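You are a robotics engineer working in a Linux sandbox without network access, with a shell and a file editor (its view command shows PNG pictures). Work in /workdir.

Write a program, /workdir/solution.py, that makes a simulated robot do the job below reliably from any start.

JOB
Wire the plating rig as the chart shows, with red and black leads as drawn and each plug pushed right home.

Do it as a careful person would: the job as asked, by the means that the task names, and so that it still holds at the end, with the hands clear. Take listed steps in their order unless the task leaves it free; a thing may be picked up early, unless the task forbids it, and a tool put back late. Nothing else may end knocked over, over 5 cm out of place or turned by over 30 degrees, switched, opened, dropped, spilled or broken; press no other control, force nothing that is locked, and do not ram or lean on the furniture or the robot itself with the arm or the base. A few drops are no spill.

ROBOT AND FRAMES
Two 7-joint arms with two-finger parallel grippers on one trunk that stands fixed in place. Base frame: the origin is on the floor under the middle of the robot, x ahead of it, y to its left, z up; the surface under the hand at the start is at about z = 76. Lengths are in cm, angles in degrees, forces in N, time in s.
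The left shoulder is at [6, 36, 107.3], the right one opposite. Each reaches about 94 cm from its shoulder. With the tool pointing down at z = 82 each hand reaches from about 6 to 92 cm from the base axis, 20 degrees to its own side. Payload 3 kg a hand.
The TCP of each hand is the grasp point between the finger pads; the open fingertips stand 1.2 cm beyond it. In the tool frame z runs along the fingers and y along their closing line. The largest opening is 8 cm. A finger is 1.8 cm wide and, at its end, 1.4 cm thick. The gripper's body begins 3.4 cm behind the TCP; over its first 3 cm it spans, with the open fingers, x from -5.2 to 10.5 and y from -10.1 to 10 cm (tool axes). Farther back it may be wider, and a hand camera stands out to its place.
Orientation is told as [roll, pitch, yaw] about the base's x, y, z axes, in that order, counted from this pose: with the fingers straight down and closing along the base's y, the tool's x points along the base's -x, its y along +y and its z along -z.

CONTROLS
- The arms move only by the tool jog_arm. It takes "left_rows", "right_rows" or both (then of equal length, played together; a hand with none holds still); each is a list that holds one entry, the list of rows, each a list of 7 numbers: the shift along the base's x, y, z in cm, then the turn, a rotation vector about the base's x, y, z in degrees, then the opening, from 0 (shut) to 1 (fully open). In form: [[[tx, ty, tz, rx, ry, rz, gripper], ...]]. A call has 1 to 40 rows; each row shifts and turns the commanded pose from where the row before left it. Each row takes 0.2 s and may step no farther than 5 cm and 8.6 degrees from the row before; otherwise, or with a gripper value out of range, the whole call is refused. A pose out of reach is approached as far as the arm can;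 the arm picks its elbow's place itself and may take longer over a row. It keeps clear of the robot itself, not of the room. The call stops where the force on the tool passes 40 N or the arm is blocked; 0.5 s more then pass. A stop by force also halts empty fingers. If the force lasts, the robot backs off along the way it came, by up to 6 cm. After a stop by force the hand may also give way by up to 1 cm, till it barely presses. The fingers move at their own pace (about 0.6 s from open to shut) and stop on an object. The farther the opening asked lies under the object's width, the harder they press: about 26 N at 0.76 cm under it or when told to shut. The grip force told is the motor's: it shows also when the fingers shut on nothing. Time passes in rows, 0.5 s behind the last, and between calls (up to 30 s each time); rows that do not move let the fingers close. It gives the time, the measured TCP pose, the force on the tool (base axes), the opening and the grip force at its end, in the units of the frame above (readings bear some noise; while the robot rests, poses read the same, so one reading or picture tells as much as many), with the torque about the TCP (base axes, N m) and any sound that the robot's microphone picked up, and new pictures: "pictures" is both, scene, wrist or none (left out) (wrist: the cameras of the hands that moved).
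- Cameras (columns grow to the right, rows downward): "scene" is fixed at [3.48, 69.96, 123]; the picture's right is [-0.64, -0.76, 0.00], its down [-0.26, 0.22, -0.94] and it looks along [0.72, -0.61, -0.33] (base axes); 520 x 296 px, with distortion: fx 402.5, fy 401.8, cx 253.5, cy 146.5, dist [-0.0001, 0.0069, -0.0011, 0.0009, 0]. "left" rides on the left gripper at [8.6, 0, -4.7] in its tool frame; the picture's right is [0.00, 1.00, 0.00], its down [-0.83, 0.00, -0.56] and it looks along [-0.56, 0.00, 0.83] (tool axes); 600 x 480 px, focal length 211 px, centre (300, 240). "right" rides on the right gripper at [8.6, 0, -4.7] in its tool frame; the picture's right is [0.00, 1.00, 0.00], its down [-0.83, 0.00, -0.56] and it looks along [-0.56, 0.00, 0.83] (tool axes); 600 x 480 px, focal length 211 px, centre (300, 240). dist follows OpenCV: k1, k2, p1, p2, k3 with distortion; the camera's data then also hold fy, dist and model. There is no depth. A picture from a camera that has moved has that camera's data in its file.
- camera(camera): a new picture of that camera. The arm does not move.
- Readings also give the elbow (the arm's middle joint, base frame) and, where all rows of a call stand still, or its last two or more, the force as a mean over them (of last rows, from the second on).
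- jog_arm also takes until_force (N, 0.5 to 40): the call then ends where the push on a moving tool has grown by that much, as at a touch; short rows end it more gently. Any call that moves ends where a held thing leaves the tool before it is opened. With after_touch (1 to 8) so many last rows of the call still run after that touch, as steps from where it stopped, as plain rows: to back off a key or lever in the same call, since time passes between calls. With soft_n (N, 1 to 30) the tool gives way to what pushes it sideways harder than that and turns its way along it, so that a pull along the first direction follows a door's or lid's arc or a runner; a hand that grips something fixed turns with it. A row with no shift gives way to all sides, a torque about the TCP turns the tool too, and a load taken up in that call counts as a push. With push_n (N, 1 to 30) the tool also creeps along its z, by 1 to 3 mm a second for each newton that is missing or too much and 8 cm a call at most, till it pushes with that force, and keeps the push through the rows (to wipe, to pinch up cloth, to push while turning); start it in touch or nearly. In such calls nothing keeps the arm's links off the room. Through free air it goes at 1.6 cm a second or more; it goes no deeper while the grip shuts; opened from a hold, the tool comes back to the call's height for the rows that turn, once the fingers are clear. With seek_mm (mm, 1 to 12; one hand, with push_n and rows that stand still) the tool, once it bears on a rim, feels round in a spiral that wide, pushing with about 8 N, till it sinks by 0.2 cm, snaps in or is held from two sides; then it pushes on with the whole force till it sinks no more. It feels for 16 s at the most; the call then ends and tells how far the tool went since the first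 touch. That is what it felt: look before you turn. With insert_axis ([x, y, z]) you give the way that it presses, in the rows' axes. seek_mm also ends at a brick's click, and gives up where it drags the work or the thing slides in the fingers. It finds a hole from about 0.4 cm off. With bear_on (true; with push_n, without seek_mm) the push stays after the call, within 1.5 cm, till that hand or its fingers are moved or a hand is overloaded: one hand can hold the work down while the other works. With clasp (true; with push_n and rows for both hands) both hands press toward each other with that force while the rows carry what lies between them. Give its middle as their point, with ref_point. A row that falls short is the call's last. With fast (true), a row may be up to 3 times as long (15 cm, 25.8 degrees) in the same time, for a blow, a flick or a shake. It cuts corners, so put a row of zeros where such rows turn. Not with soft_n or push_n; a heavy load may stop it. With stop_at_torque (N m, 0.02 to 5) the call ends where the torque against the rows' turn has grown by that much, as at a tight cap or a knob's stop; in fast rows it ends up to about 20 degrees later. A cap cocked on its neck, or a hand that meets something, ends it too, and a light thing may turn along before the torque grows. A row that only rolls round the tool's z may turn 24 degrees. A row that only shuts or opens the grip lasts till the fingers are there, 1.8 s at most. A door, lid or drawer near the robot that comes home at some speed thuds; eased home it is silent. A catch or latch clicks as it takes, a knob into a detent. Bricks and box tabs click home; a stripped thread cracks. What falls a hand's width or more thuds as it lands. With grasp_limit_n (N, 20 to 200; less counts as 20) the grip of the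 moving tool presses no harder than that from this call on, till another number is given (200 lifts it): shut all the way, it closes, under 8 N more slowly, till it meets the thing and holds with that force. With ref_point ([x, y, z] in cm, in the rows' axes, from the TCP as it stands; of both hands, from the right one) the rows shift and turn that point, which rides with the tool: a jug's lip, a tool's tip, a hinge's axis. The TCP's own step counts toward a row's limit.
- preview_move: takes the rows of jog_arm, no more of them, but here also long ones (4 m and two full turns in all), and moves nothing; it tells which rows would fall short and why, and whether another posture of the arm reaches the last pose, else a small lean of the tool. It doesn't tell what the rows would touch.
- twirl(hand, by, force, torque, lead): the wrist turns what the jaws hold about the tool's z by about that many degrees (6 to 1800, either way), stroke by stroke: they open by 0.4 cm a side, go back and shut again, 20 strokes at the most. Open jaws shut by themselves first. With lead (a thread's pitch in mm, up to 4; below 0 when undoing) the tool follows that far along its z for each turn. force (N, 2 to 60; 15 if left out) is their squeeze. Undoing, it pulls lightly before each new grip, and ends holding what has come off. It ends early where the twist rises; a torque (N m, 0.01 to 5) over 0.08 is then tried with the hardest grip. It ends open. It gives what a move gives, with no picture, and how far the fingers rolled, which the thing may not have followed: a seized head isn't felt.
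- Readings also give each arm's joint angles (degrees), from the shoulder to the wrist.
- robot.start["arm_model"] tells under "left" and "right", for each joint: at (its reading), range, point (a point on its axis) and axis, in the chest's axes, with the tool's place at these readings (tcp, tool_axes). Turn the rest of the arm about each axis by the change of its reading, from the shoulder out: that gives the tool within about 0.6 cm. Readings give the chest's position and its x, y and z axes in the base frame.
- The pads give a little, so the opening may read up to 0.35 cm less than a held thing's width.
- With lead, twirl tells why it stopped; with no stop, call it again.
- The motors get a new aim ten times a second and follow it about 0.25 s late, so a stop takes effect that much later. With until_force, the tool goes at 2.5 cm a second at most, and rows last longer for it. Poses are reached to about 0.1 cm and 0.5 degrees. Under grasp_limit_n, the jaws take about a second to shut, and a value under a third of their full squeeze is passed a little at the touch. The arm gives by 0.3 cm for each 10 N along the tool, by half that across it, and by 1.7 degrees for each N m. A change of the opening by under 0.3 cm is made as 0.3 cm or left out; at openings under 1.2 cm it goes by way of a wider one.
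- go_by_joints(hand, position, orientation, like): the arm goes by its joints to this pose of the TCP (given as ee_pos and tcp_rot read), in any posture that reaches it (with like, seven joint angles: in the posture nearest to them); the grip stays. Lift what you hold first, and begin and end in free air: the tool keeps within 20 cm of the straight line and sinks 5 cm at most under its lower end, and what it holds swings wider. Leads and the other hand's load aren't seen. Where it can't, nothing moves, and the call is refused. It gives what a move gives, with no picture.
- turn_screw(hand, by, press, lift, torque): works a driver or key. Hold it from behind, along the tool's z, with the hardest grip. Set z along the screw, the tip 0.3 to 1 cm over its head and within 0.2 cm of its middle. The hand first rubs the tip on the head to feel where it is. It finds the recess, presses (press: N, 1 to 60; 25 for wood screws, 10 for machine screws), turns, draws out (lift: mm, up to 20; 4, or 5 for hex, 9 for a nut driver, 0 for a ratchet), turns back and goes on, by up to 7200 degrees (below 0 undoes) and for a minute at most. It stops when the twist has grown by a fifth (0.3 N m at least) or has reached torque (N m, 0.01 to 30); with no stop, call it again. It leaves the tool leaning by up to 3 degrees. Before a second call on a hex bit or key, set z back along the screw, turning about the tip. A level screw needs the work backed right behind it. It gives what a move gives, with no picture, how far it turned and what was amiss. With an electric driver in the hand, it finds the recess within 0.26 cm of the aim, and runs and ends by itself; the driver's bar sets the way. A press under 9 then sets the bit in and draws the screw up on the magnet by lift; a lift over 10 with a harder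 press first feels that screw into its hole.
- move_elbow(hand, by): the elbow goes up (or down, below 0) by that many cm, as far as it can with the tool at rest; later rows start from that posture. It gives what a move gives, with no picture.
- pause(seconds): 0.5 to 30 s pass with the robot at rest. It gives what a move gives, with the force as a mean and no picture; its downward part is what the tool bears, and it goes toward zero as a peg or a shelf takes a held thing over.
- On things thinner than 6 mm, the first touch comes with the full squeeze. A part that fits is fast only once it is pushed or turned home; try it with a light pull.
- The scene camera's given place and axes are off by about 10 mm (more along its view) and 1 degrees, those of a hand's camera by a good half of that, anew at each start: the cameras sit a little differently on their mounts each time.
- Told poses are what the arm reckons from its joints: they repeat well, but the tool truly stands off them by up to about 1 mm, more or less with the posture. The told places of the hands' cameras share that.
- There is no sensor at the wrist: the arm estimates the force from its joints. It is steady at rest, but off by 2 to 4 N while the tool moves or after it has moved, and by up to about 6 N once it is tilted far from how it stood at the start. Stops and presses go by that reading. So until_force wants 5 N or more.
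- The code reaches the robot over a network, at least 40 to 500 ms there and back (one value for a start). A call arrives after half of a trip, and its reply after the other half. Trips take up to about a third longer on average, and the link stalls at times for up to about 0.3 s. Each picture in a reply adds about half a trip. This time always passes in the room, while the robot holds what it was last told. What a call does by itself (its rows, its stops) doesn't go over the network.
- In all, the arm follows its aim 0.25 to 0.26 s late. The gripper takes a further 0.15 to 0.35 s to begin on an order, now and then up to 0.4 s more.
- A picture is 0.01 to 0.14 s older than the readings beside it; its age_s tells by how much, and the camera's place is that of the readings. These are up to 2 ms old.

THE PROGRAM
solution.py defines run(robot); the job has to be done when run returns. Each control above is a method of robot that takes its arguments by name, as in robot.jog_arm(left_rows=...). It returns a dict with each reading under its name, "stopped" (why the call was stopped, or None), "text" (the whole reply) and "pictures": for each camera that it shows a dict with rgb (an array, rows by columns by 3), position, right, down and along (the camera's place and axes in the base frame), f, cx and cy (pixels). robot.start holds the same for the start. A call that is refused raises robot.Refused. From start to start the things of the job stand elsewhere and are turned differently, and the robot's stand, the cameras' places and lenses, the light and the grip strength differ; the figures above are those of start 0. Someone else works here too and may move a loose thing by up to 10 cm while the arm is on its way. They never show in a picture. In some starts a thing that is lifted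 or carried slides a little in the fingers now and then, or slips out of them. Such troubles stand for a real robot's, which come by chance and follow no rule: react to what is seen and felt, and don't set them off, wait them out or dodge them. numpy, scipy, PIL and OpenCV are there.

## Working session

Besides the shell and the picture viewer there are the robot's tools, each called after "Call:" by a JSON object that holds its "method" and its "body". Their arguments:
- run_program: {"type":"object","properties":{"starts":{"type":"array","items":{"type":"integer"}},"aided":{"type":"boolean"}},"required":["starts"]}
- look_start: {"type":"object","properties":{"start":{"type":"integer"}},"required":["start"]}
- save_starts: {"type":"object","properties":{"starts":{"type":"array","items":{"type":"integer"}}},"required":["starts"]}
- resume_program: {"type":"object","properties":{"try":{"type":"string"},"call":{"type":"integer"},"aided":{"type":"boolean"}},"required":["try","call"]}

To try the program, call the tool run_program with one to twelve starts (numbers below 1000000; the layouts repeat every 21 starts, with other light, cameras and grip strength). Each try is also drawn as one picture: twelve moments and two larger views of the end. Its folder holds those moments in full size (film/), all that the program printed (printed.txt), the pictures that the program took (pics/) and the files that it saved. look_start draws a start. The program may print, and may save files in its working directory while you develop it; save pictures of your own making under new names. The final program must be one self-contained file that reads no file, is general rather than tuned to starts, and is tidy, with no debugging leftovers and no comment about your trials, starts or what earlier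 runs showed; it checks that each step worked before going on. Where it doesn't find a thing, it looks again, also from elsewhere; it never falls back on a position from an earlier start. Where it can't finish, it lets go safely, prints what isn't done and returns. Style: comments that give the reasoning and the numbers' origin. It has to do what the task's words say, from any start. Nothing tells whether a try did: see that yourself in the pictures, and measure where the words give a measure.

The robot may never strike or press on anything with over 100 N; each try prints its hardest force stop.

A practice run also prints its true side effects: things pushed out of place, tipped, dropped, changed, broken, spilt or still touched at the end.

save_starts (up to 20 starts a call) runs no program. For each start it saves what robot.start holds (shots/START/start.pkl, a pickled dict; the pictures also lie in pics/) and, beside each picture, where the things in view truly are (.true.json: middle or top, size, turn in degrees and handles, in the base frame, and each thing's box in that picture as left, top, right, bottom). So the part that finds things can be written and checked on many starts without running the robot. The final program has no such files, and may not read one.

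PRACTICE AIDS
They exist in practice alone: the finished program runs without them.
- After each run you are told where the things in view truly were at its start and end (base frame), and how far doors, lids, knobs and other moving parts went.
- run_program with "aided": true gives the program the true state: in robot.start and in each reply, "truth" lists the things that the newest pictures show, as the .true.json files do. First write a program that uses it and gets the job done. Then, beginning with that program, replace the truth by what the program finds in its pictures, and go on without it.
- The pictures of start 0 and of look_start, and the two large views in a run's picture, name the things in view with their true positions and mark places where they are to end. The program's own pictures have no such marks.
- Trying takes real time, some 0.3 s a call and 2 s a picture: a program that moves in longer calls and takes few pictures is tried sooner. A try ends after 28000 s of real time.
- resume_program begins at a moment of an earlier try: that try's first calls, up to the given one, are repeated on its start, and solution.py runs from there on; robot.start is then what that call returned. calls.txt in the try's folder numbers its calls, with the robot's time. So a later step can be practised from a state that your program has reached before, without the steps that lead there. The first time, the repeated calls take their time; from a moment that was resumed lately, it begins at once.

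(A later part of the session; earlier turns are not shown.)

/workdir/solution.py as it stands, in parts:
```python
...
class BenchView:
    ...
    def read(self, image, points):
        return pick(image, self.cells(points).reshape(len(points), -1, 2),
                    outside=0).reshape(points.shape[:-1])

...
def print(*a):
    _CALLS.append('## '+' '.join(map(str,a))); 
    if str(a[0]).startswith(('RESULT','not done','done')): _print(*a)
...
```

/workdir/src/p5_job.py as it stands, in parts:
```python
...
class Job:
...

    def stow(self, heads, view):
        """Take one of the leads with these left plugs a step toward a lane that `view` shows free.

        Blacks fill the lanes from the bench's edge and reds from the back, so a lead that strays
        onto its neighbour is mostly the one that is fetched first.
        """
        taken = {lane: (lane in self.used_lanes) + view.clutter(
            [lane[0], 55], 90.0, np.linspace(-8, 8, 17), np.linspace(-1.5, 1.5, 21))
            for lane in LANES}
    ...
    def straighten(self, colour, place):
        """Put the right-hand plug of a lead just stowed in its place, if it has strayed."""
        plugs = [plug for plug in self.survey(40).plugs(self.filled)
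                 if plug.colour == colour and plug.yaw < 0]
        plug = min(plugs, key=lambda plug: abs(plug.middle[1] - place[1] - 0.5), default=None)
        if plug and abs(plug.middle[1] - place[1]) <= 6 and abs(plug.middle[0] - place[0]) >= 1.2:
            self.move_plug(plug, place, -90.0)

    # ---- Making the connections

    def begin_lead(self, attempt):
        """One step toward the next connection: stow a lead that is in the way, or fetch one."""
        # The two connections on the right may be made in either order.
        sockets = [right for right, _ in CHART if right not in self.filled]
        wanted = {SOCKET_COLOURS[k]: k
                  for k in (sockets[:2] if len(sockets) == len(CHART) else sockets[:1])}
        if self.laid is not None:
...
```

Call:
{"method": "run_program", "body": {"starts": [6060,6165,5010,7026], "aided": true}}

```text
start 6060: the program ran to its end; ended at 357 s after 188 calls; force stops 0; side effects: pl red2 b is still touched; picture: runs/042_start6060/film.png
truly, at the start (base frame, cm): red lead middle [62.3, 3.2, 76.3]; red plug middle [61.8, 23.4, 76.6], turned 1.0 degrees; red plug middle [62.2, -17.0, 76.7], turned 177.0 degrees; black lead middle [66.8, 9.4, 76.4]; black plug middle [67.6, 29.6, 76.6], turned -3.0 degrees; black plug middle [65.3, -10.8, 76.6], turned 177.0 degrees; red lead middle [67.6, -1.9, 76.3]; red plug middle [68.7, 18.3, 76.6], turned 177.0 degrees; red plug middle [66.6, -22.1, 76.6], turned -2.0 degrees; black lead middle [69.7, 6.0, 76.5]; black plug middle [70.9, 25.9, 76.6], turned 1.0 degrees; black plug middle [62.2, -12.1, 77.2], turned 146.0 degrees; red lead middle [72.7, -4.4, 76.3]; red plug middle [74.1, 15.7, 76.6], turned 176.0 degrees; red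 plug middle [71.5, -24.6, 76.6], turned -5.0 degrees; wiring chart middle [94.2, 29.5, 89.6], turned -90.0 degrees
truly, at the end (base frame, cm): red lead middle [75.4, 57.5, 76.3]; black lead middle [67.6, 65.2, 76.3]; black plug middle [67.4, 45.0, 76.7], turned 179.0 degrees; red lead middle [71.8, 62.7, 76.3]; red plug middle [71.8, 42.5, 76.7], turned 179.0 degrees; black plug middle [63.2, 48.6, 76.7], turned 180.0 degrees; red lead middle [67.2, -5.2, 78.9]; red plug middle [69.9, 14.4, 76.7], turned -8.0 degrees; red plug middle [66.5, -24.4, 84.0], turned 143.0 degrees; caliper jaw middle [86.1, -34.3, 77.0], slid to -0.0 (shut 0.0, open 13.0); slide caliper middle [87.7, -41.0, 76.2], turned -90.0 degrees; ball peen hammer middle [98.5, -30.0, 77.5], turned 90.0 degrees; plating rig middle [82.8, 3.0, 81.1], turned -90.0 degrees; right wing nut middle [98.0, -6.0, 81.1], turned to -0.0 degrees (shut 0.0, open 1440.0); stud board middle [98.0, -2.0, 79.4], turned -90.0 degrees
truly, parts that move: caliper jaw slides from 0 (shut) to 130 (open) mm: -0 at the start, -0 to -0 on the way, -0 at the end; right wing nut turns from 0 (shut) to 1440 (open) degrees: -0 at the start, -0 to -0 on the way, -0 at the end
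troubles 0 rakes 2 relays 0 snaps 0 thuds 0 untwist 0 edge ['0.00', '0.00', '0.00', '0.00'] repush 0

start 6165: the program ran to its end; ended at 380 s after 189 calls; force stops 0; side effects: pl red2 b is still touched; picture: runs/042_start6165/film.png
truly, at the start (base frame, cm): red lead middle [62.3, 3.2, 76.3]; red plug middle [61.8, 23.4, 76.6], turned 1.0 degrees; red plug middle [62.2, -17.0, 76.7], turned 177.0 degrees; black lead middle [66.8, 9.4, 76.4]; black plug middle [67.6, 29.6, 76.6], turned -3.0 degrees; black plug middle [65.3, -10.8, 76.6], turned 177.0 degrees; red lead middle [67.6, -1.9, 76.3]; red plug middle [68.7, 18.3, 76.6], turned 177.0 degrees; red plug middle [66.6, -22.1, 76.6], turned -2.0 degrees; black lead middle [69.7, 6.0, 76.5]; black plug middle [70.9, 25.9, 76.6], turned 1.0 degrees; black plug middle [62.2, -12.1, 77.2], turned 146.0 degrees; red lead middle [72.7, -4.4, 76.3]; red plug middle [74.1, 15.7, 76.6], turned 176.0 degrees; red plug middle [71.5, -24.6, 76.6], turned -5.0 degrees; caliper jaw middle [86.1, -34.3, 77.0], slid to -0.0 (shut 0.0, open 13.0)
truly, at the end (base frame, cm): red lead middle [75.5, 57.7, 76.3]; red lead middle [71.6, 62.5, 76.3]; red lead middle [67.6, -5.1, 78.9]; red plug middle [70.0, 14.6, 76.7], turned -7.0 degrees; red plug middle [67.0, -24.4, 84.0], turned 172.0 degrees; caliper jaw middle [86.1, -34.3, 77.0], slid to -0.0 (shut 0.0, open 13.0); slide caliper middle [87.7, -41.0, 76.2], turned -90.0 degrees; ball peen hammer middle [98.5, -30.0, 77.5], turned 90.0 degrees; plating rig middle [82.8, 3.0, 81.1], turned -90.0 degrees; right wing nut middle [98.0, -6.0, 81.1], turned to -0.0 degrees (shut 0.0, open 1440.0); stud board middle [98.0, -2.0, 79.4],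 turned -90.0 degrees; left wing nut middle [98.0, 2.0, 81.1], turned to -0.0 degrees (shut 0.0, open 1440.0)
truly, parts that move: caliper jaw slides from 0 (shut) to 130 (open) mm: -0 at the start, -0 to -0 on the way, -0 at the end; right wing nut turns from 0 (shut) to 1440 (open) degrees: -0 at the start, -0 to -0 on the way, -0 at the end; left wing nut turns from 0 (shut) to 1440 (open) degrees: -0 at the start, -0 to -0 on the way, -0 at the end
troubles 0 rakes 2 relays 0 snaps 0 thuds 0 untwist 1 edge ['0.00', '0.00', '0.00', '0.00'] repush 0

start 5010: the program ran to its end; ended at 394 s after 189 calls; force stops 0; side effects: pl red2 b is still touched; picture: runs/042_start5010/film.png
truly, at the start (base frame, cm): red lead middle [62.3, 3.2, 76.3]; red plug middle [61.8, 23.4, 76.6], turned 1.0 degrees; red plug middle [62.2, -17.0, 76.7], turned 177.0 degrees; black lead middle [66.8, 9.4, 76.4]; black plug middle [67.6, 29.6, 76.6], turned -3.0 degrees; black plug middle [65.3, -10.8, 76.6], turned 177.0 degrees; red lead middle [67.6, -1.9, 76.3]; red plug middle [68.7, 18.3, 76.6], turned 177.0 degrees; red plug middle [66.6, -22.1, 76.6], turned -2.0 degrees; black lead middle [69.7, 6.0, 76.5]; black plug middle [70.9, 25.9, 76.6], turned 1.0 degrees; black plug middle [62.2, -12.1, 77.2], turned 146.0 degrees; red lead middle [72.7, -4.4, 76.3]; red plug middle [74.1, 15.7, 76.6], turned 176.0 degrees; red plug middle [71.5, -24.6, 76.6], turned -5.0 degrees
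truly, at the end (base frame, cm): red lead middle [75.1, 57.7, 76.4]; red plug middle [76.1, 77.8, 76.7], turned 167.0 degrees; red plug middle [75.3, 37.5, 76.6], turned 1.0 degrees; black lead middle [67.6, 65.3, 76.3]; black plug middle [67.5, 45.1, 76.7], turned 38.0 degrees; red lead middle [71.1, 62.8, 76.3]; red plug middle [70.6, 42.6, 76.7], turned 177.0 degrees; black lead middle [64.0, 69.0, 76.4]; black plug middle [63.6, 48.8, 76.7], turned -180.0 degrees; red lead middle [67.3, -5.2, 79.0]; red plug middle [70.0, 14.4, 76.7], turned -6.0 degrees; red plug middle [66.7, -24.4, 84.0], turned 28.0 degrees; caliper jaw middle [86.1, -34.3, 77.0], slid to -0.0 (shut 0.0, open 13.0); slide caliper middle [87.7, -41.0, 76.2], turned -90.0 degrees; ball peen hammer middle [98.5, -30.0, 77.5], turned 90.0 degrees; plating rig middle [82.8, 3.0, 81.1], turned -90.0 degrees
truly, parts that move: caliper jaw slides from 0 (shut) to 130 (open) mm: -0 at the start, -0 to -0 on the way, -0 at the end
troubles 0 rakes 2 relays 0 snaps 0 thuds 0 untwist 1 edge ['0.00', '0.00', '0.00', '0.00'] repush 0

start 7026: the program ran to its end; ended at 417 s after 197 calls; force stops 0; side effects: pl red2 b is still touched; picture: runs/042_start7026/film.png
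truly, at the start (base frame, cm): red lead middle [62.3, 3.2, 76.3]; red plug middle [61.8, 23.4, 76.6], turned 1.0 degrees; red plug middle [62.2, -17.0, 76.7], turned 177.0 degrees; black lead middle [66.8, 9.4, 76.4]; black plug middle [67.6, 29.6, 76.6], turned -3.0 degrees; black plug middle [65.3, -10.8, 76.6], turned 177.0 degrees; red lead middle [67.6, -1.9, 76.3]; red plug middle [68.7, 18.3, 76.6], turned 177.0 degrees; red plug middle [66.6, -22.1, 76.6], turned -2.0 degrees; black lead middle [69.7, 6.1, 76.5]; black plug middle [70.9, 25.9, 76.6], turned 1.0 degrees; black plug middle [62.2, -12.1, 77.2], turned 146.0 degrees; red lead middle [72.7, -4.4, 76.3]; red plug middle [74.1, 15.7, 76.6], turned 176.0 degrees; red plug middle [71.5, -24.6, 76.6], turned -5.0 degrees; wiring chart middle [94.2, 29.5, 89.6], turned -90.0 degrees
truly, at the end (base frame, cm): red lead middle [75.4, 57.6, 76.3]; black plug middle [67.6, 45.0, 76.7], turned 173.0 degrees; red lead middle [71.5, 63.5, 76.3]; red plug middle [71.2, 43.3, 76.7], turned 45.0 degrees; red lead middle [67.6, -5.0, 79.1]; red plug middle [70.0, 14.6, 76.7], turned -7.0 degrees; red plug middle [66.9, -24.4, 84.0], turned 178.0 degrees; caliper jaw middle [86.1, -34.3, 77.0], slid to -0.0 (shut 0.0, open 13.0); slide caliper middle [87.7, -41.0, 76.2], turned -90.0 degrees; ball peen hammer middle [98.5, -30.0, 77.5], turned 90.0 degrees; plating rig middle [82.8, 3.0, 81.1], turned -90.0 degrees; right wing nut middle [98.0, -6.0, 81.1], turned to -0.0 degrees (shut 0.0, open 1440.0); stud board middle [98.0, -2.0, 79.4], turned -90.0 degrees; left wing nut middle [98.0, 2.0, 81.1], turned to -0.0 degrees (shut 0.0, open 1440.0)
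truly, parts that move: caliper jaw slides from 0 (shut) to 130 (open) mm: -0 at the start, -0 to -0 on the way, -0 at the end; right wing nut turns from 0 (shut) to 1440 (open) degrees: -0 at the start, -0 to -0 on the way, -0 at the end; left wing nut turns from 0 (shut) to 1440 (open) degrees: -0 at the start, -0 to -0 on the way, -0 at the end
troubles 0 rakes 2 relays 0 snaps 0 thuds 0 untwist 0 edge ['0.00', '0.00', '0.00', '0.00'] repush 0
```

```bash
cd /workdir; for s in 6060 6165 5010 7026; do echo $s; grep -E '^## (plugs|taking|raking|towing|moving|trouble)|thud' runs/042_start$s/trace.txt | cut -c1-200 | sed -n '5,20p' | sed 's/ s1\.[0-9]*//g; s/ left lean 0//'; done
```

```text
6060
## taking r(-9.4,36.6) -102 c0.09 back 0 skew 0
## plugs: r(-4.9,12.6) 86 c1.00 L, r(-10.3,15.2) 86 c0.92 U L, b(-7.8,22.9) 92 c0.00 L, b(-10.8,26.5) 88 c0.44 L, r(-3.4,34.4) -90 c0.21, r(-3.8,74.8) 92 c0.11 L, b
## moving to [-15.8  27.5   0.6]
## taking b(-10.8,26.5) 88 c0.44 back 0 skew 0
## plugs: r(-4.9,12.6) 86 c1.00 L, r(-10.3,15.2) 88 c0.99 U L, b(-8.6,23.3) 94 c0.00 L, r(-3.5,34.4) -90 c0.38, b(-15.8,27.8) 90 c0.00 L, r(-3.8,74.8) 94 c0.15 L, b
## raking the b(-8.6,23.3) 94 c0.00
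## plugs: r(-4.9,12.6) 86 c0.23 L, r(-12.6,15.2) 100 c1.00 U L, b(-11.9,23.6) 98 c0.00 L, r(-3.5,34.4) -90 c0.34, b(-15.8,27.6) 88 c0.00 L, r(-3.8,74.8) 94 c0.13 L,
## taking b(-11.9,23.6) 98 c0.00 back 1 skew 0
## towing to [-15.   85.7   1.7 -90.    0. ]
## plugs: r(-11.9,15.2) 98 c0.00 L, r(-4.9,12.6) 86 c0.22 L, b(-15.6,45.8) -90 c0.00, b(-15.8,27.6) 88 c0.00 L, r(-3.5,34.4) -90 c0.20, r(-3.8,74.8) 92 c0.10 L, b(-
## taking b(-15.8,27.6) 88 c0.00 back 1 skew 0
## towing to [-11.2  82.2   1.7 -90.    0. ]
## plugs: r(-11.9,15.2) 98 c0.00 L, r(-4.9,12.6) 86 c0.21 L, b(-11.5,42.2) -92 c0.00, r(-3.5,34.4) -90 c0.21, b(-15.7,45.6) -92 c0.00, r(-3.8,74.8) 94 c0.24 L
## taking r(-11.9,15.2) 98 c0.00 back 1 skew 0
## towing to [ -7.4  78.7   2.4 -90.  -20. ]
## plugs: r(-4.9,12.7) 86 c0.22 L, r(-7.2,39.6) -90 c0.22, r(-3.5,34.4) -90 c0.35, b(-15.7,45.6) -92 c0.00, b(-11.5,41.9) -92 c0.00, r(-3.8,74.9) 94 c0.17 L
6165
## taking r(-9.4,36.2) -102 c0.07 back 0 skew 0
## plugs: r(-4.9,12.7) 86 c1.00 L, r(-10.3,15.1) 86 c0.97 U L, b(-7.6,22.8) 92 c0.00 L, b(-10.8,26.2) 86 c0.28 L, r(-3.5,34.5) -90 c0.23, r(-3.4,74.8) 94 c0.25 L, b
## moving to [-15.8  27.2   0.6]
## taking b(-10.8,26.2) 86 c0.28 back 0 skew 0
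## plugs: r(-10.3,15.1) 86 c1.00 U L, r(-4.9,12.6) 86 c1.00 L, r(-3.5,34.5) -90 c0.06, b(-8.4,22.8) 94 c0.00 L, b(-15.6,27.1) 88 c0.00 L, r(-3.5,74.8) 92 c0.16 L, b
## raking the b(-8.4,22.8) 94 c0.00
## plugs: r(-4.9,12.6) 86 c0.05 L, r(-11.8,15.1) 96 c1.00 U L, b(-11.8,23.1) 96 c0.00 L, b(-15.6,27.2) 88 c0.00 L, r(-3.5,34.5) -90 c0.27, r(-3.4,74.8) 92 c0.04 L, 
## taking b(-11.8,23.1) 96 c0.00 back 1 skew 0
## towing to [-15.   85.7   1.7 -90.    0. ]
## plugs: r(-11.9,15.2) 98 c0.00 L, r(-4.9,12.6) 86 c0.06 L, b(-15.1,45.7) -90 c0.00, r(-3.5,34.5) -90 c0.14, b(-15.6,27.1) 88 c0.00 L, r(-3.4,74.8) 92 c0.03 L, b(-
## taking b(-15.6,27.1) 88 c0.00 back 1 skew 0
## towing to [-11.2  82.2   1.7 -90.    0. ]
## plugs: r(-11.8,15.2) 96 c0.00 L, b(-15.2,45.6) -92 c0.00, r(-4.9,12.6) 86 c0.06 L, b(-11.4,42.4) -92 c0.00, r(-3.5,34.5) -90 c0.20, r(-3.4,74.8) 92 c0.07 L
## taking r(-11.8,15.2) 96 c0.00 back 1 skew 0
## towing to [ -7.4  78.7   2.4 -90.  -20. ]
## plugs: r(-4.9,12.6) 86 c0.03 L, b(-15.1,45.8) -90 c0.00, r(-7.5,39.4) -90 c0.02, r(-3.5,34.5) -90 c0.20, b(-11.4,42.2) -92 c0.00, r(-3.4,74.8) 92 c0.09 L, r(-7.2
5010
## taking r(-9.9,36.9) -104 c0.01 back 0 skew 0
## plugs: r(-10.2,15.2) 86 c1.00 U L, r(-4.9,12.7) 86 c1.00 L, r(-3.6,34.5) -90 c0.12, b(-7.8,22.9) 90 c0.00 L, b(-10.8,26.4) 86 c0.30 L, r(-2.8,74.7) 76 c0.00 L, b
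## moving to [-15.8  27.4   0.6]
## taking b(-10.8,26.4) 86 c0.30 back 0 skew 0
## plugs: r(-4.9,12.7) 86 c1.00 L, r(-10.4,15.1) 86 c0.93 U L, r(-3.6,34.4) -90 c0.06, b(-8.8,23.2) 96 c0.00 L, b(-15.8,27.5) 88 c0.00 L, r(-2.9,74.7) 78 c0.00 L, b
## raking the b(-8.8,23.2) 96 c0.00
## plugs: r(-4.9,12.7) 86 c0.05 L, r(-11.9,15.4) 98 c1.00 U L, r(-3.6,34.5) -90 c0.08, b(-11.6,23.4) 96 c0.00 L, b(-15.8,27.4) 88 c0.00 L, r(-2.9,74.8) 76 c0.00 L, 
## taking b(-11.6,23.4) 96 c0.00 back 1 skew 0
## towing to [-15.   85.7   1.7 -90.    0. ]
## plugs: r(-4.9,12.6) 84 c0.06 L, r(-11.9,15.4) 98 c0.00 L, r(-3.6,34.4) -90 c0.12, b(-15.2,45.6) -90 c0.00, b(-15.8,27.4) 88 c0.00 L, r(-2.9,74.8) 76 c0.00 L, b(-
## taking b(-15.8,27.4) 88 c0.00 back 1 skew 0
## towing to [-11.2  82.2   1.7 -90.    0. ]
## plugs: r(-11.8,15.3) 96 c0.00 L, r(-4.9,12.7) 86 c0.04 L, r(-3.7,34.5) -90 c0.38, b(-11.6,41.9) -90 c0.00, b(-15.2,45.6) -92 c0.00, r(-2.9,74.8) 78 c0.00 L
## taking r(-11.8,15.3) 96 c0.00 back 1 skew 0
## towing to [ -7.4  78.7   2.4 -90.  -20. ]
## plugs: r(-4.9,12.6) 84 c0.08 L, r(-8.4,39.5) -92 c1.00, r(-3.6,34.4) -90 c0.20, b(-11.5,42.2) -90 c0.03, b(-15.2,45.6) -90 c0.00, r(-2.9,74.8) 76 c0.00 L
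7026
## taking r(-9.8,36.0) -102 c0.00 back 0 skew 0
## plugs: r(-10.1,15.1) 86 c1.00 U L, r(-4.9,12.6) 86 c1.00 L, b(-8.0,22.9) 92 c0.15 L, b(-10.9,26.4) 88 c0.65 L, r(-3.6,34.4) -90 c0.22, r(-3.6,74.7) 94 c0.16 L, b
## moving to [-15.8  27.4   0.6]
## taking b(-10.9,26.4) 88 c0.65 back 0 skew 0
## plugs: r(-4.9,12.6) 86 c0.01 L, r(-10.2,15.2) 86 c1.00 U L, b(-8.7,23.0) 92 c0.00 L, r(-3.6,34.4) -90 c0.14, b(-15.6,27.7) 84 c0.00 L, r(-3.6,74.6) 94 c0.21 L, b
## raking the b(-8.7,23.0) 92 c0.00
## plugs: r(-12.6,15.2) 98 c1.00 U L, r(-4.9,12.6) 86 c0.01 L, b(-12.1,23.2) 94 c0.00 L, r(-3.6,34.4) -90 c0.24, b(-15.6,27.5) 86 c0.00 L, r(-3.6,74.8) 94 c0.19 L, 
## taking b(-12.1,23.2) 94 c0.00 back 1 skew 0
## towing to [-15.   85.7   1.7 -90.    0. ]
## plugs: r(-4.9,12.6) 86 c0.02 L, r(-11.9,15.3) 96 c0.00 L, r(-3.6,34.4) -90 c0.19, b(-15.4,45.6) -92 c0.00, b(-15.6,27.5) 84 c0.00 L, r(-3.6,74.8) 92 c0.18 L, b(-
## taking b(-15.6,27.5) 84 c0.00 back 1 skew 0
## towing to [-11.2  82.2   1.7 -90.    0. ]
## plugs: r(-4.9,12.6) 86 c0.03 L, r(-11.8,15.3) 94 c0.00 L, b(-11.4,42.1) -88 c0.00, r(-3.6,34.4) -90 c0.25, b(-15.4,45.6) -92 c0.00, r(-3.6,74.8) 92 c0.27 L
## taking r(-11.8,15.3) 94 c0.00 back 1 skew 0
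## towing to [ -7.4  78.7   2.4 -90.  -20. ]
## plugs: r(-4.9,12.6) 86 c0.03 L, r(-7.8,40.1) -92 c0.00, b(-15.4,45.6) -92 c0.00, r(-3.6,34.4) -90 c0.25, b(-11.4,41.8) -88 c0.00, r(-3.6,74.7) 94 c0.18 L
```

```bash
cd /workdir; cat src/p2_rig.py; python3 - <<'EOF'
import re
p='/workdir/src/p5_job.py'; s=open(p).read()
print(s[s.index("    def stow("):s.index("    # ---- Making the connections")])
EOF
dev/mk.sh; python3 -m pyflakes solution.py 2>&1 | head; grep -nE 'open\(|pickle|truth|print\(' solution.py; awk 'length>100' solution.py; wc -l solution.py; cp solution.py final_v6.py
```

```text
# --------------------------------------------------------------------------------------------
# Finding the rig and calibrating the cameras on it

def find_rig(pictures, bench_height):
    """The rig's rough origin and yaw from its yellow, green and blue boxes, or None."""
    boxes = [OBSTACLES[1], OBSTACLES[4], OBSTACLES[5]]
    xs, ys, yaws = np.arange(45.0, 100.0), np.arange(-45.0, 45.0), np.arange(-30.0, 31.0, 2.0)
    origins = np.stack(np.meshgrid(xs, ys, [bench_height], indexing="ij"), -1).reshape(-1, 1, 3)
    scores = np.zeros((len(boxes), len(yaws), len(origins)))
    for picture in pictures:
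        red, green, blue = np.moveaxis(cv2.GaussianBlur(picture.rgb, (0, 0), 1.5), -1, 0)
        tints = [np.minimum(red, green) - blue, green - np.maximum(red, blue),
                 np.minimum(blue - green, green - red)]
        for k, (tint, full, (_, right, left, _)) in enumerate(zip(tints, (0.5, 0.2, 0.22), boxes)):
            paint = np.clip(2 * tint / (picture.rgb.max(-1) + 12) / full - 1, 0, 1)
            along = np.linspace(right + 1, left - 1, 5)
            # The colour must fill the box's front, and must not go on over the bench before it.
            front = [(0, y, z) for y in along for z in (1.3, 2.4, 5.2)]
            around = [(-0.5, y, 0) for y in along] + [(0, right - 1, 1), (0, left + 1, 1)]
            for j, yaw in enumerate(yaws):
                points = origins + np.array(front + around) @ turn_z(yaw).T
                found = pick(paint, picture.project_base(points), outside=0)
                score = found[:, :len(front)].mean(1) - found[:, len(front):].mean(1)
                scores[k, j] = np.maximum(scores[k, j], score)
    total = scores.mean(0)
    j, i = np.unravel_index(total.argmax(), total.shape)
    return (origins[i, 0], yaws[j]) if total[j, i] > 0.45 else None


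def find_sockets(picture, search):
    """{socket: pixel} for the empty sockets that are seen within `search` cm of their places."""
    cell = 0.1
    half, slack = round(1.3 / cell), round(search / cell)
    steps = np.arange(-half - slack, half + slack + 1) * cell
    grid = np.stack(np.meshgrid([0.0], steps, steps, indexing="ij"), -1)[0]
    radius = np.linalg.norm(grid[slack:-slack, slack:-slack], axis=-1)
    # The bright metal bush takes up the ring's inner third.
    ring = ((radius < RING_RADIUS) & (radius > 0.3)) + 0.4 * (radius <= 0.3)
    ring = cv2.GaussianBlur(ring.astype(np.float32), (0, 0), 1.2)
    matches = []
    for socket, colour in zip(SOCKETS, SOCKET_COLOURS):
        rgb, visible = picture.sample(socket + grid)
        image = redness(rgb) if colour == "red" else -rgb.mean(-1)
        match = cv2.matchTemplate(image, ring, cv2.TM_CCOEFF_NORMED)
        match[cv2.blur(np.float32(visible), ring.shape)[half:-half, half:-half] < 0.999] = 0
        matches.append(np.maximum(match, 0))
    # The rings must agree on their shift, which keeps any one from taking its neighbour's place.
    agreed = sum(cv2.dilate(match, np.ones((9, 9))) ** 4 + match ** 4 for match in matches)
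    apart = np.indices(agreed.shape).T - np.unravel_index(agreed.argmax(), agreed.shape)
    near = np.linalg.norm(apart, axis=-1).T < 1.3 / cell
    found = {}
    for k, match in enumerate(matches):
        best = peak(match, near)
        if best is not None and match[near].max() > 0.78:
            found[k] = picture.project(SOCKETS[k] + [0, *(best - slack) * cell])
    return found


def adjust(frame, hands, sightings):
    """Fit the rig's place and the cameras' seats to (picture, {socket: pixel}) sightings.

    Returns the median miss in pixels.  The priors are the told uncertainty of the mounts.
    """
    prior = np.tile([0.6] * 3 + [np.radians(0.6)] * 3 + [0.005], len(hands))

    def misses(values):
        frame.place(values[:3], values[3])
        for hand, mount in zip(hands, values[4:].reshape(-1, 7)):
            hand.mount = mount
        pixels = [picture.project(SOCKETS[list(found)]) - list(found.values())
                  for picture, found in sightings if found]
        return np.concatenate([np.concatenate(pixels).ravel(), values[4:] / prior])

    start = np.concatenate([frame.origin, [frame.yaw]] + [hand.mount for hand in hands])
    fit = least_squares(misses, start, loss="soft_l1", x_scale=np.r_[np.ones(4), prior])
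    return np.median(np.abs(misses(fit.x)[:-len(prior)]))


class Labels:
    """The lettering above each socket.  Plugs never hide it, so it tells where the rig has slid
    to: the rig stands loose, and at its ends it gives way at about the force that a plug needs."""

    CELL, SLACK = 0.08, 22      # the lettering is looked for within 22 cells of its last place

    def __init__(self, pictures):
        self.grids, self.looks = [], []
        margin, inner = self.SLACK * self.CELL, (slice(self.SLACK, -self.SLACK),) * 2
        for k, y in enumerate(SOCKETS[:, 1]):
            _, right, left, _ = OBSTACLES[1 + k // 2]
            ys = np.arange(max(y - 2.8, right + 0.4) - margin, min(y + 2.8, left - 0.4) + margin,
                           self.CELL)
            zs = np.arange(5.0 - margin, 6.5 + margin, self.CELL)
            grid = np.stack(np.meshgrid([0.05], ys, zs, indexing="ij"), -1)[0]
            look = 0
            for picture in pictures:
                detail, visible = (image[inner] for image in self.detail(picture, grid))
                # The nearer pictures are the sharper ones.
                weight = visible.all() * 1e4 / np.sum((SOCKETS[k] - picture.eye) ** 2)
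                look = look + weight * (detail - detail.mean()) / (detail.std() + 1)
            self.grids.append(grid)
            self.looks.append(np.float32(look))

    @staticmethod
    def detail(picture, grid):
        rgb, visible = picture.sample(grid)
        grey = rgb.mean(-1)
        return (cv2.GaussianBlur(grey, (0, 0), 1.5) - cv2.GaussianBlur(grey, (0, 0), 8),
                np.float32(visible))

    def follow(self, picture):
        """Move the rig's frame to where a picture shows the rig; False if it is far from there."""
        frame, places, pixels, in_view = picture.frame, [], [], 0
        for grid, look in zip(self.grids, self.looks):
            place = grid.mean((0, 1))
            away, aside, _ = np.abs(place - picture.eye)
            if aside > 1.5 * away:
                continue            # too much aslant to be measured well
            detail, visible = self.detail(picture, grid)
            match = cv2.matchTemplate(detail, look, cv2.TM_CCOEFF_NORMED)
            match[cv2.matchTemplate(visible, np.ones_like(look), cv2.TM_CCORR)
                  < look.size - 0.5] = 0
            if not match[self.SLACK, self.SLACK]:
                continue            # hidden, so that anything found would be something else
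            in_view += 1
            best = peak(match)
            if best is not None and match.max() > 0.8:      # 1, less an allowance for blur
                places.append(place)
                pixels.append(picture.project(place + [0, *(best - self.SLACK) * self.CELL]))
        origin, yaw = frame.origin, frame.yaw

        def misses(change):
            frame.place(origin + [*change[:2], 0], yaw + change[2])
            # A match is good to half a pixel; 3 mm or 0.3 degrees would be a large slide.
            return np.r_[(picture.project(np.array(places)) - pixels).ravel() / 0.5, change / 0.3]

        if in_view >= 4 and len(places) < in_view / 3:
            return False
        if places:
            misses(least_squares(misses, np.zeros(3), loss="soft_l1", f_scale=2.0).x)
        return True
    def stow(self, heads, view):
        """Take one of the leads with these left plugs a step toward a lane that `view` shows free.

        Blacks fill the lanes from the bench's edge and reds from the back, so a lead that strays
        onto its neighbour is mostly the one that is fetched first.
        """
        taken = {lane: (lane in self.used_lanes) + view.clutter(
            [lane[0], 55], 90.0, np.linspace(-8, 8, 17), np.linspace(-1.5, 1.5, 21))
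            for lane in LANES}
        lanes = [lane for lane in LANES if taken[lane] < 0.8] or [min(LANES, key=taken.get)]

        def lane_for(plug):
            return min(lanes) if plug.colour == "black" else max(lanes)

        def waits(plug):
            return self.aside is not None and np.linalg.norm(plug.middle - self.aside) < 2.0

        # First the lead that lies farthest from the rig or on top, and that needs no raking.
        plug = min(heads, key=lambda plug: plug.middle[0] + self.trouble_with(plug)
                   + 25 * waits(plug) - 0.5 * plug.view.slant(plug)
                   + (0 if self.ways_to_lane(plug, lane_for(plug)) else 3))
        if self.aside is None and any(lies_across(other, plug) for other in heads):
            # Its far plug would hook that cord and sweep it off the bench.  So it only makes room
            # for raking the other; 1 cm to the left takes up the slack that lifting it leaves.
            self.aside = np.array([min(plug.middle[0], ASIDE_X), plug.middle[1] + 1, PLUG_RADIUS])
            self.move_plug(plug, self.aside, 90.0)
            return
        lane = lane_for(plug)
        ways = self.ways_to_lane(plug, lane)
        if not ways:
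            self.rake(plug)
            return
        grip, end = max(ways, key=lambda way: (not way[0].skew, way[0].backwards))
        self.take(grip, plug)
        self.tow(self.left, plug, end)
        self.put_down(self.left, end)
        self.used_lanes.append(lane)
        self.aside = None
        self.straighten(plug.colour, np.array([lane[0], end[1] - LEAD_SPAN, PLUG_RADIUS]))

    def straighten(self, colour, place):
        """Put the right-hand plug of a lead just stowed in its place, if it has strayed."""
        plugs = [plug for plug in self.survey(40).plugs(self.filled)
                 if plug.colour == colour and plug.yaw < 0]
        plug = min(plugs, key=lambda plug: abs(plug.middle[1] - place[1] - 0.5), default=None)
        if plug and abs(plug.middle[1] - place[1]) <= 6 and abs(plug.middle[0] - place[0]) >= 1.2:
            self.move_plug(plug, place, -90.0)


python3.13: No module named pyflakes
1135:        print("trouble:", trouble)
1147:                print("trouble:", further)
1153:                print("trouble:", further)
1398:                print(f"trouble: the plug in {SOCKET_NAMES[socket]} could not be taken again")
1423:                        print(f"a {plug.colour} plug is home in {SOCKET_NAMES[socket]}")
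1425:                print("trouble: the pin did not find", SOCKET_NAMES[socket])
1492:        print("not done: no plug is right home in", ", ".join(SOCKET_NAMES[k] for k in wanting))
1494:        print("done: all five leads are plugged in as the chart shows")
1494 solution.py
```

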